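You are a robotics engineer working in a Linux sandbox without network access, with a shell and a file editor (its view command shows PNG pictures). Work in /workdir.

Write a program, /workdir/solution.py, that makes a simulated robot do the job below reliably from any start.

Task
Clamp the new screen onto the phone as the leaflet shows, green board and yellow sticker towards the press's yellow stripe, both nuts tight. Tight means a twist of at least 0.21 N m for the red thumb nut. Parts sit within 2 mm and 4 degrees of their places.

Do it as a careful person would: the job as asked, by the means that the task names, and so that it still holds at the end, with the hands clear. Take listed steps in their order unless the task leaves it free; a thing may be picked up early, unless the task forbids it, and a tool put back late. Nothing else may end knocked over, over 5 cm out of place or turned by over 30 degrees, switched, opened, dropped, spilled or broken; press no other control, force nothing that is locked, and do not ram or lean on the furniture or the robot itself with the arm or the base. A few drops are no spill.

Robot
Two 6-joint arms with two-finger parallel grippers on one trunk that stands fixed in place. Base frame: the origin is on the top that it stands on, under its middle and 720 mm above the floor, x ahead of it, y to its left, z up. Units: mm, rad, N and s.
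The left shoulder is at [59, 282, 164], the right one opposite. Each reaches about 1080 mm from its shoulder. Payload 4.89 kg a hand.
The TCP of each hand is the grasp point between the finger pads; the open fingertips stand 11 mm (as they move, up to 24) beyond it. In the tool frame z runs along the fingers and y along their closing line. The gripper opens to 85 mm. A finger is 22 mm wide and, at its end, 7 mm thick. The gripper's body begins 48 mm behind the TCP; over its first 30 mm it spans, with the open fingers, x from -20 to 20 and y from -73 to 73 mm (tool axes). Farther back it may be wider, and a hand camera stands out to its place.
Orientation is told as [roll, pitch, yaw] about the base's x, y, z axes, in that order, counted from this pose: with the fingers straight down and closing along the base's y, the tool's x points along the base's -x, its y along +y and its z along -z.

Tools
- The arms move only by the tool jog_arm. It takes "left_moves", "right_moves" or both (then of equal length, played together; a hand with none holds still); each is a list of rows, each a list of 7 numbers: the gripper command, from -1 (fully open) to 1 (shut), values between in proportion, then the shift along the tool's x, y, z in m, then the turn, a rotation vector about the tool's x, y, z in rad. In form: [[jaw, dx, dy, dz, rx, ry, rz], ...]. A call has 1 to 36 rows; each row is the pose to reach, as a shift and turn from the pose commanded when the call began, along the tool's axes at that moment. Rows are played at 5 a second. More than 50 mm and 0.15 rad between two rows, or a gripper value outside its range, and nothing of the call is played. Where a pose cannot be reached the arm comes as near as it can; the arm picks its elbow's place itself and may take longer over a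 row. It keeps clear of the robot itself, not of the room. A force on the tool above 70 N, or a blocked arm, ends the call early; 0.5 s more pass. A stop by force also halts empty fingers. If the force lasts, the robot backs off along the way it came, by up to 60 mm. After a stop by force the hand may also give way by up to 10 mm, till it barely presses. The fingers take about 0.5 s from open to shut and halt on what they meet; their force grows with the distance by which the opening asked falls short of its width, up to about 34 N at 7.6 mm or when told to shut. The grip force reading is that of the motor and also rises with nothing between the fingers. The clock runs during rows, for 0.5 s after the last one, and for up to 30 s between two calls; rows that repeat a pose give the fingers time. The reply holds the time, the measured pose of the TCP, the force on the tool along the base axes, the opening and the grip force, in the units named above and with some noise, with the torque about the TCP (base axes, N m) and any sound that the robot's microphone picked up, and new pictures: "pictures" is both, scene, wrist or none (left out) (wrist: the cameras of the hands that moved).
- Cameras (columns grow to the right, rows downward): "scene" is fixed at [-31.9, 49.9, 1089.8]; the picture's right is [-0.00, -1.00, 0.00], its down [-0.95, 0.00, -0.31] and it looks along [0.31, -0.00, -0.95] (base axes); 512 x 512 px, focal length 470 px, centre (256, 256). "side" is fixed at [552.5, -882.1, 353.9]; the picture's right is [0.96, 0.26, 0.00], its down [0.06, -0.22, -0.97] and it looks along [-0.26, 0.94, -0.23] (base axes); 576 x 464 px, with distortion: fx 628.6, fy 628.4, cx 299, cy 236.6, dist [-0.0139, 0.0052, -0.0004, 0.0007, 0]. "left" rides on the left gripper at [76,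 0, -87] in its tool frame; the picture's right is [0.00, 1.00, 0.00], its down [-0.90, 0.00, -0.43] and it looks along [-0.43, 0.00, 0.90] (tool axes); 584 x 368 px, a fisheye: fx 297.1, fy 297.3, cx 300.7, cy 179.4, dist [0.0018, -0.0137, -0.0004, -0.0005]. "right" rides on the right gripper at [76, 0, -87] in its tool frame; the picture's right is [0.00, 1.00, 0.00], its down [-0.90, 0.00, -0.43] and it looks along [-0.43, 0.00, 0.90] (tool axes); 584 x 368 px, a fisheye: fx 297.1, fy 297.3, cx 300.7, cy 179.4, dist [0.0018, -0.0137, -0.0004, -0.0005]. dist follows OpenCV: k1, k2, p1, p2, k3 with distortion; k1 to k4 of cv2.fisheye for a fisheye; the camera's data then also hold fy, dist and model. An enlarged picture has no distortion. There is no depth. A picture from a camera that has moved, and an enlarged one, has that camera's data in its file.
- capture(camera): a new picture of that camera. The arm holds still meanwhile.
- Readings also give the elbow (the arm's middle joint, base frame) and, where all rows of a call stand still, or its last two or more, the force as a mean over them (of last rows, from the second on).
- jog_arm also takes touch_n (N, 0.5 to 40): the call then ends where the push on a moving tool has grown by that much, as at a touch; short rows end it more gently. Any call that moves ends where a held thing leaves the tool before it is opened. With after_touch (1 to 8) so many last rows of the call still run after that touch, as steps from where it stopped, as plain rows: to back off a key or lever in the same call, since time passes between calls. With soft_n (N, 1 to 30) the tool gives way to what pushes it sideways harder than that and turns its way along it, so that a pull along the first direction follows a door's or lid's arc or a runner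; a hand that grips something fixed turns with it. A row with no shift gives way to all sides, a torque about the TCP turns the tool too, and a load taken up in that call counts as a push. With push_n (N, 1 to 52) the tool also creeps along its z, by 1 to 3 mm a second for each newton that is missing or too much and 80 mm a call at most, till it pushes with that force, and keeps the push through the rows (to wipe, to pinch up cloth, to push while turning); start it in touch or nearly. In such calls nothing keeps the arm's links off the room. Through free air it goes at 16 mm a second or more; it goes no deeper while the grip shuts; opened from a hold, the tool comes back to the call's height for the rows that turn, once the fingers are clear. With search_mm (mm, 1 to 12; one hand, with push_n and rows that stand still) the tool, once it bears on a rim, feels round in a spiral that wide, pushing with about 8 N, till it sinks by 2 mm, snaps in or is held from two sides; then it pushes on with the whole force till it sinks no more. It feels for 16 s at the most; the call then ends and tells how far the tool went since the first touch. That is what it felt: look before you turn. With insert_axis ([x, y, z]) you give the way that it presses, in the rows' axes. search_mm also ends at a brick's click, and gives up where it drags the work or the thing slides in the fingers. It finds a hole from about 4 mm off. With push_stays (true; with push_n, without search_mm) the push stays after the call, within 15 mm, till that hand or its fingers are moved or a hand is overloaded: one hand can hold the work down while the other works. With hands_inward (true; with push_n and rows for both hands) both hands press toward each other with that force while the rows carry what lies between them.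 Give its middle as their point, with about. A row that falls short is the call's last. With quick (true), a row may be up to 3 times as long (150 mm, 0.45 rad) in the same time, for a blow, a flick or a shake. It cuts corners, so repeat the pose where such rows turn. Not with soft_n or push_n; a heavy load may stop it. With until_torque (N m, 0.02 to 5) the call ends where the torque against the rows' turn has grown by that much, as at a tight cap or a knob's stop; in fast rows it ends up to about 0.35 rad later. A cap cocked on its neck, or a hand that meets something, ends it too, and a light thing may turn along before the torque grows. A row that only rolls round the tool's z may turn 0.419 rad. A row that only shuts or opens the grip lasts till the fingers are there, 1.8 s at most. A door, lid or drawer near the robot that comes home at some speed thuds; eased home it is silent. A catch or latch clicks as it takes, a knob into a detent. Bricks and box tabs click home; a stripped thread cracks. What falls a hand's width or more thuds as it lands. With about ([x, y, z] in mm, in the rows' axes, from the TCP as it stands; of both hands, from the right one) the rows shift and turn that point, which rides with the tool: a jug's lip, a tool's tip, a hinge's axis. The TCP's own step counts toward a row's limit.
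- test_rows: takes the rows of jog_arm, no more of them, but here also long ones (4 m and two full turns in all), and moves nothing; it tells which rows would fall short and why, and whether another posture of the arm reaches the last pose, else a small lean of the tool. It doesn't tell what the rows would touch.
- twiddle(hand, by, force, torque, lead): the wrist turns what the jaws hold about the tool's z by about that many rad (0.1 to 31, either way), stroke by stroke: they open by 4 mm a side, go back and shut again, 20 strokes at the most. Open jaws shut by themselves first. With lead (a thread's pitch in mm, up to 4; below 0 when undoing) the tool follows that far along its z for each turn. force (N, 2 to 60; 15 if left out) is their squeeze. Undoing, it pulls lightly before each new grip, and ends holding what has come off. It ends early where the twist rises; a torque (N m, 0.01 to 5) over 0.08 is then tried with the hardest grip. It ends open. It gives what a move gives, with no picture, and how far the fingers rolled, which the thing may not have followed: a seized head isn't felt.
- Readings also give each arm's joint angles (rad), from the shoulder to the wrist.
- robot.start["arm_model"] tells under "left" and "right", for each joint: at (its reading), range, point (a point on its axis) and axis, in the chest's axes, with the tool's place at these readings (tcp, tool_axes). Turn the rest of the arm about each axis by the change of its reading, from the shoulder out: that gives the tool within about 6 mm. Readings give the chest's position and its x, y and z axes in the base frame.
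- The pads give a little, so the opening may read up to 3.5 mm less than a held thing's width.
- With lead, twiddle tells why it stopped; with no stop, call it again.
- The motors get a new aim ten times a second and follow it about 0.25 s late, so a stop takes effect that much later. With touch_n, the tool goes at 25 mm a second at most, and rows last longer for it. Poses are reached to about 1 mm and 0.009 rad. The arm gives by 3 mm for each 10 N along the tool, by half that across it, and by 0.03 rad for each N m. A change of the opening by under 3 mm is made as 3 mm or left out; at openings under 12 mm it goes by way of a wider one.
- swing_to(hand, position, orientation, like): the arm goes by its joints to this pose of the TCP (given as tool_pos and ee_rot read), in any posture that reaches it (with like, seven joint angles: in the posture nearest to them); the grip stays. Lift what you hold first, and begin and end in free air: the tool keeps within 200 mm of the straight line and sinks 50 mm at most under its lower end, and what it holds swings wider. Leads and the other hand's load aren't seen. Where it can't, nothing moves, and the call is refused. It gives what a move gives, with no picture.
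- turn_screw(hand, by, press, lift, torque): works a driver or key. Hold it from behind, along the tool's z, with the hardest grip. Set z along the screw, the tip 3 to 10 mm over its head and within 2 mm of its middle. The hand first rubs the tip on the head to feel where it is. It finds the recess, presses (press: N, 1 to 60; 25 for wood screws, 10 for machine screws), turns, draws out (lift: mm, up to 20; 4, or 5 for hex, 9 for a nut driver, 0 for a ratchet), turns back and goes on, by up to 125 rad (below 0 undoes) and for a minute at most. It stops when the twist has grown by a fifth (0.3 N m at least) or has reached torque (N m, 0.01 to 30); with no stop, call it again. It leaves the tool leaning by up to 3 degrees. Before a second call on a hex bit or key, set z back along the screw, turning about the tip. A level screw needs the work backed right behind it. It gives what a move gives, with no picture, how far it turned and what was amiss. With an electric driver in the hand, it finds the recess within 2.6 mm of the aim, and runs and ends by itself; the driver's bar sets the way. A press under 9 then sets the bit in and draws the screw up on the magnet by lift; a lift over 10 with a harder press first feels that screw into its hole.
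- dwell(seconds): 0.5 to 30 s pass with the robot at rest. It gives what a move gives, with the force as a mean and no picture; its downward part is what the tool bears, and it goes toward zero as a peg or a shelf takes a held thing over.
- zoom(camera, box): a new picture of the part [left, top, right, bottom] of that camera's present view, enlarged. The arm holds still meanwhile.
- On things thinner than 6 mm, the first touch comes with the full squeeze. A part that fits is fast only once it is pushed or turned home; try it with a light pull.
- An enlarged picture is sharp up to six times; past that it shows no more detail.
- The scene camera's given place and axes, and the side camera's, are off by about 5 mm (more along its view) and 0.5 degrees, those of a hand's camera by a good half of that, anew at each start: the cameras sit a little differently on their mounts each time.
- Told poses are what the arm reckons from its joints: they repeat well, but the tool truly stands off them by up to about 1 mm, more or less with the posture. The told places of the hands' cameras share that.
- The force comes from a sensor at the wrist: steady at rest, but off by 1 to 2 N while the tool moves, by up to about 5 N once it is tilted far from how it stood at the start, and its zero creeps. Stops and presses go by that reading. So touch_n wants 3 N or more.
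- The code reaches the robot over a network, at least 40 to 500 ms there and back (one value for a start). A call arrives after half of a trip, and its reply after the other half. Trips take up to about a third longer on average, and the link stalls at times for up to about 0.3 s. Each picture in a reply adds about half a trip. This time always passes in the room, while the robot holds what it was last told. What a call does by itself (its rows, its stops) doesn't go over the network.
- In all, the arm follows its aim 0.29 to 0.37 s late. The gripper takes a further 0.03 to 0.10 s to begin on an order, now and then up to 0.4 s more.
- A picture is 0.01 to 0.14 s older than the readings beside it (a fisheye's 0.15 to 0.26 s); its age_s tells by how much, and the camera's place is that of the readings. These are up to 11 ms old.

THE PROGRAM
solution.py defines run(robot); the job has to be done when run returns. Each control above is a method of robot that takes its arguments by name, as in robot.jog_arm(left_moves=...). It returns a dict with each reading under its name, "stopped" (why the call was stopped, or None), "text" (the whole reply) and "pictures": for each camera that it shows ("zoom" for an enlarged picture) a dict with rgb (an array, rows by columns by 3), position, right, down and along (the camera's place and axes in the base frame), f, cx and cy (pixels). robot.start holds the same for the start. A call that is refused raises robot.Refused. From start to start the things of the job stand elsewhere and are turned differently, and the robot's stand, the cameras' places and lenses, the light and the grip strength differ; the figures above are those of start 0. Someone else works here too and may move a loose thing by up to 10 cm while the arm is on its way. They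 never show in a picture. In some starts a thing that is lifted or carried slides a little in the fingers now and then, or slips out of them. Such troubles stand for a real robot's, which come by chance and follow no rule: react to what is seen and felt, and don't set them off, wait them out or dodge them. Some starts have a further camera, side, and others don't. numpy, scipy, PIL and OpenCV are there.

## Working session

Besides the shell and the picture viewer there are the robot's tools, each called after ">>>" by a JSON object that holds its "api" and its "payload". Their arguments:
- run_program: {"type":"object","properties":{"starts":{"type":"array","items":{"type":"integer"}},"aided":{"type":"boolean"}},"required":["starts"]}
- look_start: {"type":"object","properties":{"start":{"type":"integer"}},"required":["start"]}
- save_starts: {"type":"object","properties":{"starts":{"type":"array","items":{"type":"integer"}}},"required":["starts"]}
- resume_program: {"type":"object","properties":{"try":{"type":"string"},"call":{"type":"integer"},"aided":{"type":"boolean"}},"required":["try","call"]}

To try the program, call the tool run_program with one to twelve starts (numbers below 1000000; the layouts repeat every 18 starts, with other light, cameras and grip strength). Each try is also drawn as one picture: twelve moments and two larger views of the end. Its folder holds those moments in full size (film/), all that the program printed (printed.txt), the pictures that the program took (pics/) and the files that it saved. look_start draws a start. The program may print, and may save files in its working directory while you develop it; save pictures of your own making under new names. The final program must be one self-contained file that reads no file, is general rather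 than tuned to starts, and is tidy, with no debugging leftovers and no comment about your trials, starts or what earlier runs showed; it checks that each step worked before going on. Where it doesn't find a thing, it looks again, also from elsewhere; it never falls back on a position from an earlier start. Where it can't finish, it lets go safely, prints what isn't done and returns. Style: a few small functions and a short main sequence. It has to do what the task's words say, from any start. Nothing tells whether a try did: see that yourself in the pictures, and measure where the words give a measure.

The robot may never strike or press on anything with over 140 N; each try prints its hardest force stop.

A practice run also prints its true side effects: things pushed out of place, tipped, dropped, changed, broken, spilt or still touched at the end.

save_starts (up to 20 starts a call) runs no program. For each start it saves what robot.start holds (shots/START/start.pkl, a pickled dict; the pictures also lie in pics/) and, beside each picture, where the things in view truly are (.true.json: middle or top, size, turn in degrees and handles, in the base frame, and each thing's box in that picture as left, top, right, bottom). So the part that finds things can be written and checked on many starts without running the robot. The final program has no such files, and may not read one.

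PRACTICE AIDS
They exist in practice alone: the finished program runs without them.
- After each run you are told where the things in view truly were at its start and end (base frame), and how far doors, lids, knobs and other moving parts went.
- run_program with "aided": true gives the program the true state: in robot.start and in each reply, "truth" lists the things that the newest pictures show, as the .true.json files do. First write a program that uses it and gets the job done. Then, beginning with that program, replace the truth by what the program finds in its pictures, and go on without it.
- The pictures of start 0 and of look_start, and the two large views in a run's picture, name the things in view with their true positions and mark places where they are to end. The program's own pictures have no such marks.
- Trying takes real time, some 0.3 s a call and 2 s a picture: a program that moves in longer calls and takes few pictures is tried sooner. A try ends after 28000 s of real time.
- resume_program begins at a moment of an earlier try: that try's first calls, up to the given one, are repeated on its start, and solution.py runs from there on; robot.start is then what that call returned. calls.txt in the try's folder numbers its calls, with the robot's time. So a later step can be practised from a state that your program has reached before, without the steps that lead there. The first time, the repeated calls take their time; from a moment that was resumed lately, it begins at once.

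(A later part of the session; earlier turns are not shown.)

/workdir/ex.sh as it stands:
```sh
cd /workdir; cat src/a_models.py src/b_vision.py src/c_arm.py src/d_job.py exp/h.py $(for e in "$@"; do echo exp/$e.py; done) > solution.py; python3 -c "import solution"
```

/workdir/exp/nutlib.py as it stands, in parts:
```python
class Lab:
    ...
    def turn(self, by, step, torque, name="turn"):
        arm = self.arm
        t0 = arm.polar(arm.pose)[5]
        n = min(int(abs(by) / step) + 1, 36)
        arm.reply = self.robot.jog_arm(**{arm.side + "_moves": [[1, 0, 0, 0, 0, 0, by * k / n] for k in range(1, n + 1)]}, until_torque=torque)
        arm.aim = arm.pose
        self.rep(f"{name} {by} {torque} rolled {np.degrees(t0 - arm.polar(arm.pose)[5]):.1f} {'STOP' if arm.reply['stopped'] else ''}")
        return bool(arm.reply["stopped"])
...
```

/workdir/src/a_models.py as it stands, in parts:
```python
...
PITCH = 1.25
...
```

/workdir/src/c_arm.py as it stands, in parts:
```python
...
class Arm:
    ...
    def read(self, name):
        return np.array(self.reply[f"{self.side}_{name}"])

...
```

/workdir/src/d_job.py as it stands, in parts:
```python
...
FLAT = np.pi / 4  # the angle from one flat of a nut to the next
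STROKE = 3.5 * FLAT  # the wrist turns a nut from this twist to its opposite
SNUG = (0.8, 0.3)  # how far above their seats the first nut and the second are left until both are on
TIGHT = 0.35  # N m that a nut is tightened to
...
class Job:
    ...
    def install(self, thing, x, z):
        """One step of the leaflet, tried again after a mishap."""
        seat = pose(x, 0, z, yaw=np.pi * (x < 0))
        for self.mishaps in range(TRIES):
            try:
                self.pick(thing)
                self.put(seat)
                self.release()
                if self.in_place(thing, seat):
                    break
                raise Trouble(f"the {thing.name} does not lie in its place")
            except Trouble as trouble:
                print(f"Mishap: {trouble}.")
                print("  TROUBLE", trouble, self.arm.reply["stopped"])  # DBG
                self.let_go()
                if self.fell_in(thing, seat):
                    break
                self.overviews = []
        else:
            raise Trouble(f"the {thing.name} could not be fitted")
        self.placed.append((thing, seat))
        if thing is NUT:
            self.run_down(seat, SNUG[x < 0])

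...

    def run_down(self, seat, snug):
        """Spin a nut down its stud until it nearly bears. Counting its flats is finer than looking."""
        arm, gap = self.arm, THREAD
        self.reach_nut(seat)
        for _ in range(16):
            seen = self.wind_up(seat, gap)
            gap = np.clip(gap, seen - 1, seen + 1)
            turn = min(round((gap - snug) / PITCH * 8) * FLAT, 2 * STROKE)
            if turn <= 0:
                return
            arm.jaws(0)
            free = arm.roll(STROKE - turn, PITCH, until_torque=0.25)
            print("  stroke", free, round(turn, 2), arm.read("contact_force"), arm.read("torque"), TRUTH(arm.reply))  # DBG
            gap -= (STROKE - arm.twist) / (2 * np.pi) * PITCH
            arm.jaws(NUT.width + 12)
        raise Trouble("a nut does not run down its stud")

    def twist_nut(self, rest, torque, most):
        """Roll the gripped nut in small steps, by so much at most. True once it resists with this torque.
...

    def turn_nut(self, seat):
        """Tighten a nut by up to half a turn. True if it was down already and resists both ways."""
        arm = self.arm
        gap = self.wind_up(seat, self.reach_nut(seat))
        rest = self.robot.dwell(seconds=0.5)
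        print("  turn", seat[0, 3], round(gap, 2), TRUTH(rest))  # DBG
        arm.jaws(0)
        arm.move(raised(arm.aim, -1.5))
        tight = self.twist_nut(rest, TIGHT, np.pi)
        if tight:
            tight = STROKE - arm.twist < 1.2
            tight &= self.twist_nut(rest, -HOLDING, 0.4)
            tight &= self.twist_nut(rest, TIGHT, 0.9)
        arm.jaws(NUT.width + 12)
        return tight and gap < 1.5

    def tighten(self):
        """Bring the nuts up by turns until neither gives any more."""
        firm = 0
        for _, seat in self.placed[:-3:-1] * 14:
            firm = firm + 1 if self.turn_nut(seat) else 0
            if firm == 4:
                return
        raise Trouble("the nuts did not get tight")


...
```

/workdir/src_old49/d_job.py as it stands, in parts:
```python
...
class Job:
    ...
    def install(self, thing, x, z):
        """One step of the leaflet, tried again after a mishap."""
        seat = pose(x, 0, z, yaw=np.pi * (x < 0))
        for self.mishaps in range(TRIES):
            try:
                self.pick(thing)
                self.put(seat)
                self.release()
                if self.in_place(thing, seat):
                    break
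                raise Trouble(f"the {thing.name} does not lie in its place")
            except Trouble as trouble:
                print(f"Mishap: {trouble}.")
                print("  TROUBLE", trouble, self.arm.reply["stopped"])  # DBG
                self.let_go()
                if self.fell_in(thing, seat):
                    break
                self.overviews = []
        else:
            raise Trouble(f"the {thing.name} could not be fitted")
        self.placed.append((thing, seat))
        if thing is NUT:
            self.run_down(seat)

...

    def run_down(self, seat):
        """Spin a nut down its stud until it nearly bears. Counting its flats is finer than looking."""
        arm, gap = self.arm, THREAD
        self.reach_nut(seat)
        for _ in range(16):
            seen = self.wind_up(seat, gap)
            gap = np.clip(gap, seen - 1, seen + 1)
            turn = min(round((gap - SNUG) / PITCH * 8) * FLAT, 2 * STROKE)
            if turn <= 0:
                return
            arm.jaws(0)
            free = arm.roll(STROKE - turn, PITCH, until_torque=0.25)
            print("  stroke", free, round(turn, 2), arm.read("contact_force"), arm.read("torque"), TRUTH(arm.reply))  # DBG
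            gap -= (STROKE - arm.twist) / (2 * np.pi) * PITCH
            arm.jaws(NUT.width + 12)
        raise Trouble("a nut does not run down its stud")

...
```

```bash
cd /workdir && sed -n 285,352p src/d_job.py; cat cum.py; cat tl.py; cat rs.py; cat src/a_models.py
```

```text
                if abs(twist) < 2.9:  # chance varies the choice when a step keeps going wrong
                    ranked.append((cost + np.random.uniform(0, 15 * max(self.mishaps - 1, 0)), grip))
        return sorted(ranked, key=lambda pair: pair[0])

    def can_reach(self, goal):
        above = raised(goal, HOVER - goal[2, 3])
        return self.arm.reaches(self.arm.route(above, self.press @ BESIDE) + line(above, goal))

    def plan_grip(self, thing, place, view):
        """Choose the arm and a grip that it can reach; awkward grips come last."""
        def effort(arm):
            distance = arm.polar(place)[0]
            return distance - 150 * (arm is self.arm) + 1000 * (distance < 290)

        for low, high in ((0, 30), (30, np.inf)):
            for arm in sorted(self.arms, key=effort):
                for cost, grip in self.grips(arm, thing, place, view)[:16]:
                    if low <= cost < high:
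                        self.use(arm)
                        if arm.aim[2, 3] > HIGH - 50:  # lower down it reaches farther
                            self.go(arm.from_polar(*arm.polar(self.press @ BESIDE)[:3], twist=arm.twist))
                        if self.can_reach(grip):
                            print("  plan", arm.side, round(cost), round((inv(place) @ grip)[0, 3]))  # DBG
                            return grip
        return None

    def approach(self, thing, place, view):
        """Close in on a sighting, looking again on the way. Returns the thing's pose and the grip."""
        for _ in range(6):
            if abs(numbers(place)[3]) > STEEP or tilt(place) > 0.6:
                place = self.shove(thing, place)
            grip = self.plan_grip(thing, place, view)
            if grip is None:
                return None
            arm = self.arm
            arm.opening = thing.width + 14
            self.go(raised(grip, HOVER - grip[2, 3]))
            view = arm.look()
            seen = self.locate(view, thing, place)
            if seen is None:
                return None
            change, hold, place = numbers(inv(place) @ seen), inv(place) @ grip, seen
            if norm(change[:3]) > 14 or norm(change[3:]) > 0.15:
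                continue
            arm.move(place @ hold @ pose(z=35))
            seen, support, _ = fit([arm.look(outline(thing, place))], thing, place, LYING, 3)
            print("  low", fmt(seen), round(support, 2))  # DBG
            if support > (0.55 if self.mishaps else 0.7):
                seen = alike(thing, seen, place)
                return seen, seen @ hold
            self.rise()
        return None

    def shove(self, thing, place):
        """Push a thing by its end, away from the press, to give the fingers room. Returns its new place."""
        arm = self.arm
        way = flat(place) @ pose(yaw=np.pi * (place[:2, 0] @ (place - self.press)[:2, 3] < 0))
        start = way @ pose(-thing.length / 2 - 18, 0, max(place[2, 3] - 2, 1.5) + fingertips(0))
        start = pose(*thing.height * place[:2, 2]) @ start @ pose(yaw=np.pi / 2)
        start = min(start, start @ pose(yaw=np.pi), key=lambda hand: abs(arm.polar(hand)[5]))
        arm.opening = 0
        self.go(raised(start, HOVER - start[2, 3]))
        if not arm.move(start, 5, touch_n=4):
            arm.move(raised(arm.aim, 2))
        print("  hook", fmt(inv(start) @ arm.pose), arm.read("contact_force"))  # DBG
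        arm.move(pose(*SHOVE * way[:2, 0]) @ arm.aim, 6, touch_n=11)
        print("  pulled", fmt(inv(start) @ arm.pose), arm.read("contact_force"))  # DBG
        shift = (arm.aim - start)[:2, 3]
import sys,glob,re
for d in sorted(sum([glob.glob(f'/workdir/runs/{a}*') for a in sys.argv[1:]],[])):
    print('##',d.split('/')[-1],end=' ')
    cum=[None,None]; last=[None,None]; k=-1; n=0
    def upd(i,a,exp):
        if cum[i] is None: cum[i]=exp
        else:
            dlt=(last[i]-a-exp+180)%360-180+exp; cum[i]+=dlt
        last[i]=a
    for l in open(d+'/log.txt'):
        if l.startswith('===== thumb'): k+=1
        m=re.search(r'\[([\d, ]+)\]$',l.strip())
        if l.startswith('  stroke') and m:
            a=[int(x) for x in m.group(1).split(',')]; t=float(l.split()[2])*57.3
            if k==0: upd(0,a[-1],t)
            elif len(a)==2: upd(0,a[1],0); upd(1,a[0],t)
        if l.startswith('  turn'):
            i=int(l.split()[1][0]=='-'); n+=1
            if n<9: print('\n   ','+-'[i],l.split()[2],end=' ')
            if len(l.split())>7 and n<9: print(l[:140],end='')
        if l.startswith('   twist') and m and n<9:
            a=[int(x) for x in m.group(1).split(',')]; w=l.split()
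            upd(0,a[1],60*(i==0 and float(w[1])>0)); upd(1,a[0],60*(i==1 and float(w[1])>0))
            print('|',w[2],' '.join(w[3:-2][-5:]),f'({cum[0]:.0f},{cum[1]:.0f})',end=' ')
    print()
import sys,glob
for d in sorted(glob.glob(f'/workdir/runs/{sys.argv[1]}*')):
    print('##',d.split('/')[-1],end='')
    for l in open(d+'/log.txt'):
        l=l.rstrip()
        if l.startswith('  turn'): w=l.split(); print('\n',' ',w[1][0] if w[1][0]=='-' else '+',w[2],''.join(w[3:]),end='')
        elif l.startswith('   twist'):
            w=l.split(); st=w[3:-2]; n=int(sys.argv[2]) if len(sys.argv)>2 else 7
            print(' |'+('' if w[2]=='yes' else 'NO'),(f'({len(st)},{sum("~" in x for x in st)}~) ' if len(st)>n else '')+' '.join(st[-n:]),''.join(w[-2:]) if float(w[1])>0 or w[2]=='no' else '',end='')
        elif l.startswith(('VAR','RAMP','Done','Stopped')) or 'heard' in l: print('\n'+l[:150],end='')
    print()
import sys,glob,re
for d in sorted(glob.glob(f'/workdir/runs/{sys.argv[1]}*')):
    t=open(d+'/log.txt').read().split('\n')
    print('##',d.split('/')[-1])
    step=''; n=0; turns=[]
    for l in t:
        if l.startswith('====='): step=l[6:]; n=0
        if l.startswith('  down'):
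            n+=1
            if n>1: print('  [%s] again'%step,l[:70])
        if l.startswith('  turn'):
            turns.append(l.split()[1][0].replace('8','+')+l.split()[2]+':')
        elif l.startswith('   twist'):
            w=l.split(); st=[x for x in w[3:] if re.match(r'-?\d+~?$',x)]; c=sum('~' in x for x in st)
            turns[-1]+=('' if w[2]=='yes' else 'N')+str(len(st))+(f'~{c}' if c>2 else '')+','
        elif re.match(r'  (TROUBLE|STOP|laid|hook|pulled)|Stopped|Done|Traceback|\w*Error|RAMP|->',l) or ('  KEY' in l and 'as was asked' not in l and 'dwell' not in l and 'left the tool' not in l) or '  stroke False' in l or (l.startswith('  plan') and int(l.split()[2])>=30): print(('[%s]'%step if l.startswith('  ') else '')+l[:260 if l.startswith('RAMP') else 130])
    if turns: print('  turns',' '.join(turns))
"""Clamp a new screen onto a phone in the screen press, in the leaflet's order.

Poses are 4x4 matrices in mm. A hand's frame sits at its TCP, with z up, y along the
closing line and x pointing away from its camera. A thing's frame sits in the middle of
its underside, with x toward the end that belongs at the press's yellow stripe.
"""
from collections import namedtuple
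from contextlib import suppress
from copy import copy

import cv2
import numpy as np
from numpy.linalg import inv, norm
from scipy.ndimage import gaussian_filter, map_coordinates
from scipy.optimize import least_squares
from scipy.spatial.transform import Rotation


class Trouble(Exception):
    """A step cannot be finished."""


# ---------------------------------------------------------------- poses

def pose(x=0.0, y=0.0, z=0.0, roll=0.0, pitch=0.0, yaw=0.0):
    matrix = np.eye(4)
    matrix[:3, :3] = Rotation.from_euler("xyz", [roll, pitch, yaw]).as_matrix()
    matrix[:3, 3] = x, y, z
    return matrix


def numbers(matrix):
    """The arguments of pose() that give this matrix."""
    return np.r_[matrix[:3, 3], Rotation.from_matrix(matrix[:3, :3]).as_euler("xyz")]


def moved(matrix, points):
    return points @ matrix[:3, :3].T + matrix[:3, 3]


def raised(matrix, by):
    return pose(z=by) @ matrix


def tilt(matrix):
    return np.arccos(min(matrix[2, 2], 1.0))


def wrap(angle):
    return (angle + np.pi) % (2 * np.pi) - np.pi


# ---------------------------------------------------------------- the things of the job

Face = namedtuple("Face", "points colour sign", defaults=[1])  # convex; sign -1 is a hole
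Thing = namedtuple("Thing", "name length width height ways faces")  # ways 0 is round


def slab(length, width, radius, levels, x=0.0, y=0.0):
    """Corner points of a rounded rectangle, or a disc, at each of the given heights."""
    angles = (np.arange(32) + 0.5) * np.pi / 16
    rim = np.c_[np.cos(angles), np.sin(angles)]
    rim = np.unique(radius * rim + np.sign(rim) * (np.array([length, width]) / 2 - radius), axis=0)
    return np.array([[x + u, y + v, z] for z in levels for u, v in rim])


def disc(diameter, levels, x=0.0):
    return slab(diameter, diameter, diameter / 2, levels, x)


def brackets():
    """The eight chamfered walls that hold the stack at its corners."""
    end = np.r_[slab(4, 21, 0, [16, 34.4], 66.6, 23.1), slab(2.4, 21, 0, [36], 67.4, 23.1)]
    side = np.r_[slab(21, 4, 0, [16, 34.4], 58.1, 31.6), slab(21, 2.4, 0, [36], 58.1, 32.4)]
    return [Face(wall * [u, v, 1], "dark") for wall in (end, side) for u in (1, -1) for v in (1, -1)]


STUDS = (86.0, -86.0)
STUD_TOP = 75.0
THREAD = 7.5  # how far above its seat a nut meets the thread
PITCH = 1.25
BRACKET_TOP = 36.0
PLATE = Thing("press", 214, 92, 16, 1, [
    Face(slab(213.2, 91.2, 5, [15.7]), "pale"),
    Face(slab(11.8, 79.8, 0, [16], 99.1), "yellow")])
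EMPTY_PRESS = PLATE._replace(faces=PLATE.faces + brackets())
RED_PAD = Thing("red pad", 128, 58, 6, 2, [Face(slab(128, 58, 6, [0.5, 5.7]), "red")])
BLUE_PAD = Thing("blue pad", 128, 58, 6, 2, [Face(slab(128, 58, 6, [0.5, 5.7]), "blue")])
PHONE = Thing("phone body", 128, 58, 8, 1, [
    Face(slab(128, 58, 6, [7.9]), "pale"),
    Face(slab(66, 46, 2, [6.1], -8), "dark"),
    Face(slab(30, 50, 2, [6.1], 45), "green"),
    Face(slab(12, 8, 0, [6.1], -51), "orange")])
SCREEN = Thing("screen", 128, 58, 4, 1, [
    Face(slab(127.9, 57.9, 6, [3.8]), "dark"),
    Face(slab(14.2, 30.2, 2, [4], 54.1), "yellow")])
BAR = Thing("pressure bar", 202, 50, 10, 2, [Face(slab(202, 50, 0, [9.8]), "yellow")] + [
    Face(disc(9.6, [9.8], x), "yellow", -1) for x in STUDS])
COLLAR = Thing("collar", 22, 22, 9, 0, [
    Face(disc(22.1, [0.5, 8.5]), "white"), Face(disc(9, [8.5]), "white", -1)])
NUT = Thing("thumb nut", 30, 30, 15, 0, [
    Face(disc(30.2, [5.6, 14.5]), "red"), Face(disc(8.7, [14.6]), "red", -1)])

# The leaflet's steps: each part, and its seat along the press and above the bench.
STEPS = [(RED_PAD, 0, 16), (PHONE, 0, 22), (SCREEN, 0, 28), (BLUE_PAD, 0, 32), (BAR, 0, 38),
         *[(COLLAR, x, 48) for x in STUDS], *[(NUT, x, 57) for x in STUDS]]
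```

```bash
cd /workdir && python3 cum.py 041; ls runs | tail -20; ls src_old*
```

```text
## 041_start1 
## 041_start10 
    - 0.35   turn -86.0 0.35 1.6 0.78 [156, 183] [65, 183] 3/3 4/2 1/3 3/3 4/3 4/3 4/3 3/3 5/4~ 3/3~ 2/3~ 2/4~ 2/3~ 3/4~ 4/5~ 3/4~ 4/4~ 4/4~ -2/4~ 5/4~
    + 0.35   turn 86.0 0.35 1.6 0.72 [65, 183] [65, 93] 4/5~ 5/5 4/5 4/5 1/6~ 5/5 7/5 5/5 4/6~ 4/6~ 4/5~ 4/6~ 4/6~ 4/6~ 6/5~ 4/6~ 5/6~ 7/5~ 8/6~ 8/3~

    - 0.35   turn -86.0 0.35 1.18 0.38 [65, 93] [21, 93] 5/6 7/6 8/6 10/5 14/6 9/6~ 13/7~ 18/3 16/4~ 21/4~ 18/5~ 24/4~ 20/4~ 23/4~ 17/4~ 11/5~ 11/3~ 10
    + 0.35   turn 86.0 0.35 0.71 0.44 [21, 93] [21, 62] 9/3 0/2 8/5~ 18/2 10/4 19/4 10/3 14/3 21/4 26/4~ 27/4~ 44/4~

    - 0.35   turn -86.0 0.35 0.43 0.46 [21, 62] [19, 62] 26/3 19/3 12/4 12/4 8/3 1/3 21/2 39/2

    + 0.35   turn 86.0 0.35 0.07 -0.05 [19, 62] [19, 58] 44/4

## 041_start12 
## 041_start15 
    - 0.29   turn -86.0 0.29 1.59 0.55 [178, 79] [87, 79] 2/2 3/2 3/2 4/2 4/2 4/2 3/2 3/2 4/2 4/2 4/4~ 4/4~ 3/3~ 2/2~ 5/4~ 4/3~ 4/3~ 3/3~ 3/4~ 3/4~

    + 0.29   turn 86.0 0.29 1.6 0.43 [87, 79] [87, 348] 3/2 3/2 3/2 2/2 4/2 3/2 2/3 3/2 3/3~ 2/3~ 2/3~ 3/3~ 1/3~ -4/4~ 4/3~ 3/3~ 6/4~ 1/3~ 4/3~ 4/2~

    - 0.3   turn -86.0 0.3 1.59 0.24 [88, 348] [356, 13] 6/3 4/2 4/3 3/3 6/3 5/5 -2/5~ 7/8~ 1/6~ 7/3~ 7/5~ 8/4~ 9/4~ 12/1~ 8/1~ 13/-2~ 12/4~ 17/5~ 9/3
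    + 0.29   turn 86.0 0.29 1.35 0.25 [350, 13] [356, 299] 4/6~ 1/7~ 3/2~ 7/2 6/1 8/-1~ 5/6 1/10~ 10/7 12/-1~ 12/4 9/2~ 26/6 14/-0 23/-0 15/-2 17/4~ 20
    - 0.29   turn -86.0 0.29 0.08 0.31 [357, 299] [357, 300] 42/-2~

    + 0.29   turn 86.0 0.29 1.6 0.18 [358, 300] [68, 237] 10/-0 5/10~ 7/-1~ 1/-1 2/-0~ -15/-1~ 5/-1 7/-0~ 13/-0 11/2 7/-3~ 17/-0 12/-4~ 7/-2~ 17/-2~ 15
    - 0.29   turn -86.0 0.29 0.99 0.18 [60, 229] [38, 245] 8/-4~ 14/-1 4/-0~ 12/-0~ 9/1~ 9/-0~ 7/-1~ 11/-0~ 3/-0~ -3/-0~ -4/-1~ 9/-0~ 17/0~ 27/-0~ 46/-
    + 0.29   turn 86.0 0.29 1.6 -0.1 [95, 285] [77, 193] 9/-0~ 9/2 2/-0~ 12/5~ 4/-0~ 8/-3~ 6/-2~ -13/-1~ 12/-1 13/5~ 10/-3 9/-1 19/1~ 7/-1 10/-1~ 8/11~
## 041_start4 
    - 0.35   turn -86.0 0.35 1.6 0.83 [200, 328] [108, 328] 5/6 3/6~ 3/6~ 3/6 2/7~ 5/6~ 3/6~ 4/6~ 1/5~ 4/6~ 3/6~ 4/6~ 4/6~ 2/6~ 3/6~ 3/6~ 3/6~ 3/5~ 1/6
    + 0.35   turn 86.0 0.35 1.59 0.6 [108, 328] [108, 237] 0/5~ 1/6 0/5 0/5~ 1/6 -1/5~ -2/6~ 0/6 0/6 -1/6 2/3 1/4 1/3 1/3 3/3 2/3 5/3 7/3 9/3 10/4

    - 0.35   turn -86.0 0.35 1.55 0.51 [108, 237] [45, 237] 5/6 6/6~ 11/6~ 11/6~ 15/6 14/5~ 14/4 20/4 12/7~ 15/4 23/2 21/3 24/4 19/5 25/3 10/5 25/4 22/
    + 0.35   turn 86.0 0.35 0.31 0.42 [45, 237] [46, 221] 11/2 24/7~ 27/7 25/6~ 29/7~ 16/5~ 47/2

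    - 0.35   turn -86.0 0.35 0.06 0.34 [45, 221] [42, 221] 43/6

    + 0.35   turn 86.0 0.35 0.36 0.44 [42, 222] [42, 219] 6/2 3/-0~ -13/6~ 27/0~ 50/0~

## 041_start5 
    - 0.32   turn -86.0 0.32 1.59 0.9 [162, 55] [70, 55] 2/4 2/4 3/4 3/4 3/4 3/4 2/4 2/4 2/4 2/4 2/4 3/3 2/3 4/4 2/4 3/4 3/3 2/3 3/4 2/4

    + 0.32   turn 86.0 0.32 1.6 0.27 [70, 56] [70, 324] 3/6 3/6 4/6~ 2/6 3/6~ 2/6 3/6 3/6 2/5 2/6 3/6 4/6 5/6 4/3 4/4 6/3 4/4 6/4 5/5 5/5

    - 0.32   turn -86.0 0.32 1.11 0.32 [71, 324] [27, 324] 8/4 9/4 6/3 3/3 -5/4 8/3~ 9/4 13/4 18/4 14/4 15/4 21/5 20/3 17/4~ 23/3~ 23/6~ 24/2~ 23/3~ 31
    + 0.32   turn 86.0 0.32 0.28 0.03 [27, 324] [27, 312] 16/4 21/4 16/3 29/2 23/4 34/4

    - 0.32   turn -86.0 0.32 0.35 0.15 [27, 312] [25, 312] 3/6 -4/4~ -6/3 27/4 34/4~

    + 0.32   turn 86.0 0.32 0.36 -0.2 [25, 312] [25, 308] 1/3~ -3/4 16/3 29/4 32/4 36/5

## 041_start7 
    - 0.32   turn -86.0 0.32 1.6 0.79 [44, 145] [312, 145] 2/5~ 3/5~ 4/4~ 3/4~ 1/5~ 1/6~ 4/4~ -1/5~ 2/6~ 2/5~ 1/5~ 2/5~ 2/6~ 2/5~ 0/5~ 0/5~ -1/6~ 1/6~ 
    + 0.32   turn 86.0 0.32 1.6 0.38 [312, 146] [312, 54] 3/2 2/2 3/2 3/2 4/2 4/2 4/2 3/2 4/2 5/2 3/2 4/2 3/2 5/3 2/2 4/3 5/2 3/3 5/3 4/3

    - 0.32   turn -86.0 0.32 1.59 0.51 [313, 54] [222, 54] 3/5~ 3/5~ 3/5~ 4/5~ 3/6~ 2/5~ 4/6~ 1/6~ 3/4 6/3~ 4/3~ 6/2~ 6/3~ 8/2~ 5/4~ 7/2~ 8/2~ 1/4~ 9/7
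    + 0.33   turn 86.0 0.33 0.68 0.19 [222, 55] [222, 18] 6/4 8/4 15/4 20/5~ 19/5~ 25/4 22/5~ 23/4 24/4~ 21/4 19/5~ 27/3 29/5~ 33/4~

    - 0.31   turn -86.0 0.31 0.07 -0.01 [222, 18] [220, 18] 36/5

    + 0.31   turn 86.0 0.31 0.08 -0.21 [220, 18] [220, 17] 38/3~

    - 0.32   turn -86.0 0.32 0.15 0.11 [220, 17] [216, 17] 22/4~ 27/5~ 34/7~

## 041_start9 
    - 0.35   turn -86.0 0.35 1.6 0.82 [359, 156] [268, 156] 3/5 4/5 4/5 4/4 5/6 4/5 4/5 3/5 4/5 4/5 3/5 4/4 4/5 4/5 4/4 4/5 4/5 4/5 4/4 5/2

    + 0.35   turn 86.0 0.35 1.6 0.67 [268, 156] [268, 64] 4/4 2/4 2/4 3/4 3/4 2/4 3/4 3/5 2/4 3/4 4/4 3/4 5/4 3/4 4/5~ 4/4 4/4 6/5 7/5 9/5

    - 0.35   turn -86.0 0.35 0.88 0.49 [269, 64] [220, 64] 5/5 8/6 8/3 9/5 12/5 11/6 19/4 11/5 20/3 23/5 20/4 20/4 19/4 25/4 25/4 32/2 39/0~

    + 0.35   turn 86.0 0.35 0.47 0.21 [220, 64] [220, 37] 19/3 19/4~ 14/5 23/4 21/4 24/5 22/4 29/3 29/4 33/5 37/5

    - 0.35   turn -86.0 0.35 0.12 0.25 [220, 37] [219, 37] 27/4 43/2~

    + 0.35   turn 86.0 0.35 0.4 0.24 [219, 37] [219, 35] 21/2 15/2 11/3 9/3 -4/2 22/2 44/0

041_start9
042_start12
043_start12
044_start12
045_start15
046_start15
047_start5
048_start15
049_start4
050_start15
051_start19
051_start22
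051_start25
051_start30
051_start32
051_start33
052_start19
053_start19
054_start19
055_start33
src_old13:
a_models.py
b_vision.py
c_arm.py
d_job.py

src_old22:
a_models.py
b_vision.py
c_arm.py
d_job.py

src_old30:
a_models.py
b_vision.py
c_arm.py
d_job.py

src_old49:
a_models.py
b_vision.py
c_arm.py
d_job.py

src_old50:
a_models.py
b_vision.py
c_arm.py
d_job.py
```

```bash
cd /workdir && for r in 052 053 054 055; do echo "## $r"; grep -h "^X" runs/${r}*/log.txt | cut -c1-230; done
```

```text
## 052
X {'name': 'red thumb nut', 'centre': [220.0, 96.0, 65.0], 'size': [30.0, 30.0, 15.0], 'yaw': -160.0, 'tilt': 0, 'foot_top_z': [58.0, 73.0]} ['stopped', 'text', 'time', 'chest position', 'chest axes', 'truth', 'pictures']
X spin - -945 (-1126 +1934)
X feel + fwd gap 0.92 940:4 968:5 997:4 26:3 55:4 84:4 112:4 141:5 170:4 198:4 210:5 216:6 221:5 227:7 233:6 239:5 (-1126 +2239)
X feel + rev gap 0.92 237:1 236:-0 235:-6 235:-3 234:-0 232:-2 230:2 229:-3 (-1126 +2229)
X stack [('pad', [16.0, 22.0], 0), ('body', [22.0, 30.0], 0), ('screen', [28.0, 32.0], 0), ('pad', [32.0, 38.0], 0), ('bar', [37.0, 51.0], 1), ('collar', [51.0, 60.0], 1), ('collar', [47.0, 57.0], 1), ('nut', [57.0, 72.0], 0), ('n
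X feel + fwd gap -0.21 234:4 275:-1 313:-9 350:2 377:-3 418:2 431:28 432:-5 431:22 432:28~ 432:13 432:1~ 432:-1 432:-15~ 430:-7~ 432:-8 (-1179 +2432)
X feel + rev gap -0.21 431:35~ 429:12 428:4 426:8 424:9 423:8 421:8 (-1163 +2421)
X stack [('pad', [16.0, 22.0], 0), ('body', [22.0, 30.0], 0), ('screen', [28.0, 32.0], 0), ('pad', [32.0, 45.0], 3), ('bar', [36.0, 57.0], 3), ('collar', [56.0, 66.0], 0), ('collar', [46.0, 56.0], 3), ('nut', [56.0, 71.0], 0), ('n
## 053
X feel - fwd gap 0.60 77:4 94:3 111:6 129:4 145:6 163:5 180:7 196:0 214:-1 222:34 227:36 229:40 231:40 232:42 234:45 235:45 237:54 (-2237 +1934)
X feel - rev gap 0.60 237:21 236:26 235:25 233:24 232:27 (-2232 +1934)
X feel + fwd gap 0.69 940:6 963:5 986:6 9:7 32:11 55:6 79:11 102:9 125:8 137:12 143:13 148:13 154:19 156:15 157:61 (-2231 +2157)
X feel + rev gap 0.69 157:-0 157:5 155:12 153:12 152:16 150:8 149:12 147:10 (-2231 +2147)
X stack [('pad', [16.0, 22.0], 0), ('body', [22.0, 30.0], 0), ('screen', [28.0, 32.0], 0), ('pad', [32.0, 38.0], 0), ('bar', [38.0, 48.0], 0), ('collar', [48.0, 57.0], 0), ('collar', [48.0, 57.0], 0), ('nut', [57.0, 72.0], 0), ('n
X spin - -315 (-2225 +2147)
X spin + -90 (-2225 +2056)
X feel + fwd gap 0.68 63:0 79:7 96:8 113:9 130:10 144:9 156:31 156:26 156:17 156:17 156:13 156:1 156:39 156:57 (-2225 +2156)
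X feel + rev gap 0.68 156:18 154:16 153:14 151:15 150:6 148:12 146:7 (-2225 +2146)
X spin + -446 (-2226 +1701)
X spin + 369 (-2226 +2070)
X feel + fwd gap 0.37 76:9 82:12 87:8 93:7 99:11 105:11 110:9 116:11 122:9 128:9 133:13 139:12 145:12 151:16 152:15 154:15 156:19 157:27 157:52 (-2226 +2157)
X feel + rev gap 0.37 157:7 157:8 157:-2 157:6 156:18 154:11 153:11 151:5 149:11 148:9 146:12 (-2226 +2146)
X spin + 4 (-2226 +2150)
X feel - fwd gap 0.14 226:18 226:16 226:15 226:5 226:8 226:59 (-2226 +2150)
X feel - rev gap 0.14 225:-1 225:28 226:41 225:60 (-2225 +2150)
X feel + fwd gap 0.34 155:18 157:19 157:42 157:37 157:32 157:30 157:29 157:26 157:23 156:21 156:18 156:15 156:9 156:1 156:60 (-2224 +2156)
X feel + rev gap 0.34 156:9 154:6 154:9 152:5 150:8 148:13 147:8 145:7 (-2225 +2145)
X feel - fwd gap 0.13 225:15 225:10 225:-8 225:39 225:54 (-2225 +2145)
X feel - rev gap 0.13 225:24 225:38 225:48 224:32 223:38 223:43 222:47 222:46 222:42 221:27 221:45 220:29 220:31 219:35 219:23 218:40 (-2218 +2145)
## 054
X spin + 135 (-2070 +2070)
X feel - fwd gap 0.57 77:2 83:5 88:5 94:2 100:5 106:0 111:3 117:3 (-2117 +2070)
X feel - rev gap 0.57 115:1 114:-0 (-2114 +2070)
X feel + fwd gap 0.47 77:2 89:2 101:2 112:3 124:2 136:2 147:3 159:2 171:2 183:3 196:5 202:2 207:3 214:3 220:-2~ 226:2~ (-2113 +2226)
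X feel + rev gap 0.47 225:7~ 224:13~ 222:15 (-2114 +2222)
X feel - fwd gap 0.19 178:1 180:5 190:17 197:21 200:24 204:18 207:31 210:24 211:32 213:36 214:42 216:39 217:47 (-2217 +2259)
X feel - rev gap 0.19 217:26 217:25 215:33 214:38 212:21 (-2212 +2259)
X feel + fwd gap 0.43 259:67 (-2212 +2259)
X feel + rev gap 0.43 259:14 259:44 259:58 259:53 259:54 259:37 259:43 259:31 (-2212 +2259)
X feel - fwd gap 0.17 212:22 213:34 214:43 215:44 217:37 218:32 220:47 (-2220 +2259)
X feel - rev gap 0.17 220:21 219:36 218:22 216:27 (-2216 +2259)
X feel + fwd gap 0.46 258:72 (-2216 +2258)
X feel + rev gap 0.46 258:14 258:39 258:53 258:77 (-2216 +2258)
X feel - fwd gap 0.05 216:-4 219:35 223:50 226:48 228:48 229:44 230:41 231:31 231:30 232:19 232:12 232:8 232:-3 232:56 232:68 (-2232 +2258)
X feel - rev gap 0.05 233:11 232:27 232:50 231:48 230:50 228:36 (-2228 +2258)
X stack [('pad', [16.0, 22.0], 0), ('body', [22.0, 30.0], 0), ('screen', [28.0, 32.0], 0), ('pad', [32.0, 38.0], 0), ('bar', [38.0, 48.0], 0), ('collar', [48.0, 57.0], 0), ('collar', [48.0, 58.0], 1), ('nut', [57.0, 73.0], 1), ('n
## 055
X spin + 135 (-2070 +2062)
X feel - fwd gap 0.69 75:3 81:2 87:4 93:2 98:5 104:4 110:3 116:3 (-2116 +2062)
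X feel - rev gap 0.69 114:1 112:1 (-2112 +2062)
X feel + fwd gap 0.50 67:4 78:3 90:4 102:3 113:3 124:5 136:6 147:4 159:5 170:3 182:4 187:3 193:3 199:0 205:3 210:3 216:0~ (-2112 +2216)
X feel + rev gap 0.50 214:9~ 213:2 211:4 (-2112 +2211)
X feel - fwd gap 0.57 211:-7 216:-20 222:9 227:5 232:15~ 233:12~ 237:15~ 240:1~ 245:20~ 246:20 248:22 250:20 251:19 253:22 254:48 (-2254 +2340)
X feel - rev gap 0.57 254:12 254:21 253:36 252:33 251:35 249:41 (-2249 +2340)
X feel + fwd gap 0.70 340:-6 340:43 340:65 (-2249 +2340)
X feel + rev gap 0.70 340:7 340:23 340:54 340:63 (-2249 +2340)
X feel - fwd gap 0.21 252:39 253:40 255:38 256:50 (-2256 +2340)
X feel - rev gap 0.21 256:16 256:28 256:44 254:37 253:23 251:31 (-2251 +2340)
X feel + fwd gap 0.80 340:-15 340:46 340:64 (-2251 +2340)
X feel + rev gap 0.80 340:9 340:38 340:60 (-2251 +2340)
X feel - fwd gap 0.73 252:47 253:48 255:37~ 256:39 258:53 259:65 (-2259 +2340)
X feel - rev gap 0.73 259:-2 259:20 259:35 258:34 256:37 255:40 (-2255 +2340)
X stack [('pad', [16.0, 22.0], 0), ('body', [22.0, 30.0], 0), ('screen', [28.0, 32.0], 0), ('pad', [32.0, 38.0], 0), ('bar', [38.0, 48.0], 0), ('collar', [48.0, 57.0], 0), ('collar', [48.0, 58.0], 1), ('nut', [57.0, 73.0], 1), ('n
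```

```bash
cd /workdir && cp -r src src_old55 && python3 - <<'E'
p='src/d_job.py'; s=open(p).read()
s=s.replace("SNUG = (0.8, 0.3)  # how far above their seats the first nut and the second are left until both are on","SLACK = np.pi / 2  # how far short of its seat a nut is left until both are on")
s=s.replace("self.run_down(seat, SNUG[x < 0])","self.run_down(seat)")
s=s.replace("def run_down(self, seat, snug):","def run_down(self, seat):")
s=s.replace("turn = min(round((gap - snug) / PITCH * 8) * FLAT, 2 * STROKE)","turn = min(round(gap / PITCH * 8) * FLAT - SLACK, 2 * STROKE)")
s=s.replace("            if turn <= 0:\n","            if turn < FLAT / 2:\n")
s=s.replace('''    def turn_nut(self, seat):
        """Tighten a nut by up to half a turn. True if it was down already and resists both ways."""''','''    def turn_nut(self, seat, most):
        """Tighten a nut by so much at most. True if it was down already and resists both ways."""''')
s=s.replace("tight = self.twist_nut(rest, TIGHT, np.pi)","tight = self.twist_nut(rest, TIGHT, most)")
s=s.replace('''        """Bring the nuts up by turns until neither gives any more."""
        firm = 0
        for _, seat in self.placed[:-3:-1] * 14:
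            firm = firm + 1 if self.turn_nut(seat) else 0
''','''        """Seat both nuts, so that the bar stays level, then turn them by turns until neither gives."""
        seats, firm = [seat for _, seat in self.placed[:-3:-1]], 0
        for seat in seats:
            self.turn_nut(seat, SLACK + 0.04)
        for seat in seats * 13:
            firm = firm + 1 if self.turn_nut(seat, np.pi) else 0
''')
open(p,'w').write(s)
E
bash ex.sh && diff src_old55/d_job.py src/d_job.py
```

```text
20c20
< SNUG = (0.8, 0.3)  # how far above their seats the first nut and the second are left until both are on
---
> SLACK = np.pi / 2  # how far short of its seat a nut is left until both are on
539c539
<             self.run_down(seat, SNUG[x < 0])
---
>             self.run_down(seat)
571c571
<     def run_down(self, seat, snug):
---
>     def run_down(self, seat):
578,579c578,579
<             turn = min(round((gap - snug) / PITCH * 8) * FLAT, 2 * STROKE)
<             if turn <= 0:
---
>             turn = min(round(gap / PITCH * 8) * FLAT - SLACK, 2 * STROKE)
>             if turn < FLAT / 2:
608,609c608,609
<     def turn_nut(self, seat):
<         """Tighten a nut by up to half a turn. True if it was down already and resists both ways."""
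---
>     def turn_nut(self, seat, most):
>         """Tighten a nut by so much at most. True if it was down already and resists both ways."""
616c616
<         tight = self.twist_nut(rest, TIGHT, np.pi)
---
>         tight = self.twist_nut(rest, TIGHT, most)
625,628c625,630
<         """Bring the nuts up by turns until neither gives any more."""
<         firm = 0
<         for _, seat in self.placed[:-3:-1] * 14:
<             firm = firm + 1 if self.turn_nut(seat) else 0
---
>         """Seat both nuts, so that the bar stays level, then turn them by turns until neither gives."""
>         seats, firm = [seat for _, seat in self.placed[:-3:-1]], 0
>         for seat in seats:
>             self.turn_nut(seat, SLACK + 0.04)
>         for seat in seats * 13:
>             firm = firm + 1 if self.turn_nut(seat, np.pi) else 0
```

>>> {"api": "run_program", "payload": {"starts": [37,40,43,50,51,69], "aided": true}}

```text
start 37: the program ran to its end; ended at 1084 s after 577 calls; force stops 0; side effects: none; picture: runs/056_start37/film.png
truly, at the start (base frame, mm): red press pad middle [92.0, 172.0, 3.0], turned 124.0 degrees; white phone body middle [307.0, 189.0, 4.0], turned -171.0 degrees; new phone screen middle [418.0, 16.0, 10.0], turned -92.0 degrees; blue press pad middle [98.0, -126.0, 3.0], turned -66.0 degrees; gold pressure bar middle [327.0, 9.0, 5.0], turned -93.0 degrees; white collar middle [340.0, -131.0, 5.0], turned 58.0 degrees; white collar middle [403.0, -218.0, 5.0], turned -81.0 degrees; red thumb nut middle [185.0, -174.0, 8.0], turned -113.0 degrees; red thumb nut middle [285.0, -177.0, 8.0], turned -58.0 degrees; screen press leaflet middle [574.0, 10.0, 133.0], turned -90.0 degrees; small white monitor middle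 [455.0, -435.0, 43.0], turned -90.0 degrees; screen rest middle [418.0, 16.0, 4.0], turned -92.0 degrees; monitor rest middle [455.0, -435.0, 9.0], turned -90.0 degrees; long black spacer middle [380.0, -475.0, 28.0], turned -90.0 degrees; short orange spacer middle [380.0, -407.0, 10.0], turned -90.0 degrees; black thumb nut middle [373.0, -330.0, 8.0], turned -90.0 degrees
truly, at the end (base frame, mm): red press pad middle [221.0, 11.0, 19.0], turned 90.0 degrees; white phone body middle [221.0, 10.0, 26.0], turned -90.0 degrees; new phone screen middle [221.0, 10.0, 30.0], turned -90.0 degrees; blue press pad middle [221.0, 11.0, 35.0], turned -90.0 degrees; gold pressure bar middle [221.0, 10.0, 43.0], turned -90.0 degrees; white collar middle [221.0, 96.0, 52.0], turned 87.0 degrees; white collar middle [221.0, -75.0, 52.0], turned 143.0 degrees; red thumb nut middle [221.0, -76.0, 64.0], turned 161.0 degrees; red thumb nut middle [221.0, 96.0, 64.0], turned 95.0 degrees
Done: the screen is clamped and both nuts are tight.

start 40: the program ran to its end; ended at 252 s after 65 calls; force stops 0; side effects: none; picture: runs/056_start40/film.png
truly, at the start (base frame, mm): red press pad middle [75.0, 137.0, 3.0], turned -51.0 degrees; white phone body middle [367.0, 285.0, 4.0], turned -67.0 degrees; new phone screen middle [423.0, -19.0, 10.0], turned -89.0 degrees; blue press pad middle [107.0, -113.0, 3.0], turned -86.0 degrees; gold pressure bar middle [342.0, 161.0, 5.0], turned 178.0 degrees; white collar middle [371.0, 92.0, 5.0], turned 42.0 degrees; white collar middle [319.0, 73.0, 5.0], turned 157.0 degrees; red thumb nut middle [414.0, -214.0, 8.0], turned 76.0 degrees; red thumb nut middle [353.0, -158.0, 8.0], turned 17.0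 degrees; screen press leaflet middle [575.0, -16.0, 133.0], turned -93.0 degrees; black thumb nut middle [373.0, -330.0, 8.0], turned -90.0 degrees; small white monitor middle [455.0, -435.0, 43.0], turned -90.0 degrees; black thumb nut middle [315.0, -330.0, 8.0], turned -90.0 degrees; monitor rest middle [455.0, -435.0, 9.0], turned -90.0 degrees; short orange spacer middle [380.0, -407.0, 10.0], turned -90.0 degrees; gold board clamp middle [255.0, -329.0, 4.0], turned -90.0 degrees
truly, at the end (base frame, mm): red press pad middle [75.0, 137.0, 3.0], turned -51.0 degrees; white phone body middle [367.0, 285.0, 4.0], turned -67.0 degrees; new phone screen middle [423.0, -19.0, 10.0], turned -89.0 degrees; blue press pad middle [107.0, -113.0, 3.0], turned -86.0 degrees; gold pressure bar middle [342.0, 161.0, 5.0], turned 178.0 degrees; white collar middle [371.0, 92.0, 5.0], turned 42.0 degrees; white collar middle [319.0, 73.0, 5.0], turned 157.0 degrees; red thumb nut middle [414.0, -214.0, 8.0], turned 76.0 degrees; red thumb nut middle [353.0, -158.0, 8.0], turned 17.0 degrees
Stopped: the press could not be measured. Not done: fit the red pad, fit the phone body, fit the screen, fit the blue pad, fit the pressure bar, fit the collar, fit the collar, fit the thumb nut, fit the thumb nut, tighten the nuts.

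start 43: the program ran to its end; ended at 1155 s after 586 calls; force stops 0; side effects: none; picture: runs/056_start43/film.png
truly, at the start (base frame, mm): red press pad middle [245.0, 274.0, 3.0], turned -60.0 degrees; white phone body middle [162.0, 69.0, 4.0], turned 79.0 degrees; new phone screen middle [460.0, 63.0, 10.0], turned -87.0 degrees; blue press pad middle [266.0, -162.0, 3.0], turned 109.0 degrees; gold pressure bar middle [361.0, -20.0, 5.0], turned -90.0 degrees; white collar middle [426.0, -91.0, 5.0], turned 88.0 degrees; white collar middle [44.0, -114.0, 5.0], turned -26.0 degrees; red thumb nut middle [365.0, -167.0, 8.0], turned 46.0 degrees; red thumb nut middle [441.0, -170.0, 8.0], turned -167.0 degrees; screen press leaflet middle [613.0, 69.0, 133.0], turned -92.0 degrees; small white monitor middle [505.0, -385.0, 43.0], turned -90.0 degrees; black thumb nut middle [423.0, -280.0, 8.0], turned -90.0 degrees; screen rest middle [460.0, 63.0, 4.0], turned -87.0 degrees; black thumb nut middle [365.0, -280.0, 8.0], turned -90.0 degrees; short orange spacer middle [430.0, -357.0, 10.0], turned -90.0 degrees; monitor rest middle [505.0, -385.0, 9.0], turned -90.0 degrees
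truly, at the end (base frame, mm): red press pad middle [271.0, 59.0, 19.0], turned -90.0 degrees; white phone body middle [271.0, 60.0, 26.0], turned -90.0 degrees; new phone screen middle [271.0, 60.0, 30.0], turned -91.0 degrees; blue press pad middle [271.0, 60.0, 35.0], turned 89.0 degrees; gold pressure bar middle [271.0, 60.0, 43.0], turned -90.0 degrees; white collar middle [271.0, -26.0, 52.0], turned -47.0 degrees; white collar middle [272.0, 145.0, 52.0], turned -57.0 degrees; red thumb nut middle [270.0, -26.0, 64.0], turned 82.0 degrees; red thumb nut middle [271.0, 146.0, 64.0], turned -13.0 degrees
Mishap: the fingers met something beside the pressure bar.
Done: the screen is clamped and both nuts are tight.

start 50: the program ran to its end; ended at 230 s after 66 calls; force stops 0; side effects: none; picture: runs/056_start50/film.png
truly, at the start (base frame, mm): red press pad middle [204.0, 342.0, 3.0], turned -60.0 degrees; white phone body middle [372.0, 296.0, 4.0], turned 175.0 degrees; new phone screen middle [357.0, 64.0, 10.0], turned -80.0 degrees; blue press pad middle [13.0, -134.0, 3.0], turned 148.0 degrees; gold pressure bar middle [291.0, 185.0, 5.0], turned -6.0 degrees; white collar middle [331.0, -278.0, 5.0], turned -76.0 degrees; white collar middle [336.0, -64.0, 5.0], turned 85.0 degrees; red thumb nut middle [244.0, -174.0, 8.0], turned 142.0 degrees; red thumb nut middle [339.0, -201.0, 8.0], turned 172.0 degrees; screen press leaflet middle [579.0, -66.0, 133.0], turned -91.0 degrees; black thumb nut middle [373.0, -330.0, 8.0], turned -90.0 degrees; small white monitor middle [455.0, -435.0, 43.0], turned -90.0 degrees; black thumb nut middle [315.0, -330.0, 8.0], turned -90.0 degrees
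truly, at the end (base frame, mm): red press pad middle [204.0, 342.0, 3.0], turned -60.0 degrees; white phone body middle [372.0, 296.0, 4.0], turned 175.0 degrees; new phone screen middle [357.0, 64.0, 10.0], turned -80.0 degrees; blue press pad middle [13.0, -134.0, 3.0], turned 148.0 degrees; gold pressure bar middle [291.0, 185.0, 5.0], turned -6.0 degrees; white collar middle [331.0, -278.0, 5.0], turned -76.0 degrees; white collar middle [336.0, -64.0, 5.0], turned 85.0 degrees; red thumb nut middle [244.0, -174.0, 8.0], turned 142.0 degrees; red thumb nut middle [339.0, -201.0, 8.0], turned 172.0 degrees
Stopped: the press could not be measured. Not done: fit the red pad, fit the phone body, fit the screen, fit the blue pad, fit the pressure bar, fit the collar, fit the collar, fit the thumb nut, fit the thumb nut, tighten the nuts.

start 51: the program ran to its end; ended at 1123 s after 601 calls; force stops 0; side effects: none; picture: runs/056_start51/film.png
truly, at the start (base frame, mm): red press pad middle [210.0, 303.0, 3.0], turned -73.0 degrees; white phone body middle [381.0, 252.0, 4.0], turned -22.0 degrees; new phone screen middle [419.0, -8.0, 10.0], turned -96.0 degrees; blue press pad middle [147.0, -187.0, 3.0], turned 90.0 degrees; gold pressure bar middle [325.0, 61.0, 5.0], turned -91.0 degrees; white collar middle [136.0, 71.0, 5.0], turned -17.0 degrees; white collar middle [403.0, -213.0, 5.0], turned 106.0 degrees; red thumb nut middle [405.0, 100.0, 8.0], turned 127.0 degrees; red thumb nut middle [327.0, -115.0, 8.0], turned 65.0 degrees; screen press leaflet middle [574.0, 10.0, 133.0], turned -90.0 degrees; black thumb nut middle [373.0, -330.0, 8.0], turned -90.0 degrees; small white monitor middle [455.0, -435.0, 43.0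], turned -90.0 degrees; black thumb nut middle [315.0, -330.0, 8.0], turned -90.0 degrees; monitor rest middle [455.0, -435.0, 9.0], turned -90.0 degrees; short orange spacer middle [380.0, -407.0, 10.0], turned -90.0 degrees; long black spacer middle [380.0, -475.0, 28.0], turned -90.0 degrees
truly, at the end (base frame, mm): red press pad middle [221.0, 10.0, 19.0], turned -90.0 degrees; white phone body middle [221.0, 9.0, 26.0], turned -90.0 degrees; new phone screen middle [221.0, 9.0, 30.0], turned -90.0 degrees; blue press pad middle [221.0, 9.0, 35.0], turned 90.0 degrees; gold pressure bar middle [221.0, 10.0, 43.0], turned -90.0 degrees; white collar middle [221.0, -76.0, 52.0], turned 157.0 degrees; white collar middle [222.0, 95.0, 52.0], turned -151.0 degrees; red thumb nut middle [221.0, 96.0, 64.0], turned 152.0 degrees; red thumb nut middle [221.0, -76.0, 64.0], turned -153.0 degrees
Done: the screen is clamped and both nuts are tight.

start 69: the program ran to its end; ended at 1356 s after 705 calls; force stops 0; side effects: none; picture: runs/056_start69/film.png
truly, at the start (base frame, mm): red press pad middle [210.0, 303.0, 3.0], turned -73.0 degrees; white phone body middle [381.0, 252.0, 4.0], turned -22.0 degrees; new phone screen middle [419.0, -8.0, 10.0], turned -96.0 degrees; blue press pad middle [147.0, -187.0, 3.0], turned 90.0 degrees; gold pressure bar middle [325.0, 61.0, 5.0], turned -91.0 degrees; white collar middle [136.0, 71.0, 5.0], turned -17.0 degrees; white collar middle [403.0, -213.0, 5.0], turned 106.0 degrees; red thumb nut middle [405.0, 100.0, 8.0], turned 127.0 degrees; red thumb nut middle [327.0, -115.0, 8.0], turned 65.0 degrees; screen press leaflet middle [574.0, 10.0, 133.0], turned -90.0 degrees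; small white monitor middle [455.0, -435.0, 43.0], turned -90.0 degrees; black thumb nut middle [373.0, -330.0, 8.0], turned -90.0 degrees; screen rest middle [419.0, -8.0, 4.0], turned -96.0 degrees; monitor rest middle [455.0, -435.0, 9.0], turned -90.0 degrees; short orange spacer middle [380.0, -407.0, 10.0], turned -90.0 degrees; black thumb nut middle [315.0, -330.0, 8.0], turned -90.0 degrees
truly, at the end (base frame, mm): red press pad middle [215.0, 0.0, 19.0], turned -96.0 degrees; white phone body middle [215.0, 0.0, 26.0], turned -96.0 degrees; new phone screen middle [215.0, 0.0, 30.0], turned -96.0 degrees; blue press pad middle [215.0, 0.0, 35.0], turned 84.0 degrees; gold pressure bar middle [215.0, 0.0, 43.0], turned -97.0 degrees; white collar middle [205.0, -85.0, 52.0], turned 152.0 degrees; white collar middle [223.0, 85.0, 53.0], turned 171.0 degrees; red thumb nut middle [205.0, -86.0, 64.0], turned -119.0 degrees; red thumb nut middle [224.0, 85.0, 65.0], turned -62.0 degrees
Mishap: the left arm stopped in row 6 (left hand): the held thing left the tool; the commanded pose is now the measured one.
Mishap: the pressure bar is not in the fingers.
Mishap: the pressure bar is not in the fingers.
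Done: the screen is clamped and both nuts are tight.
```

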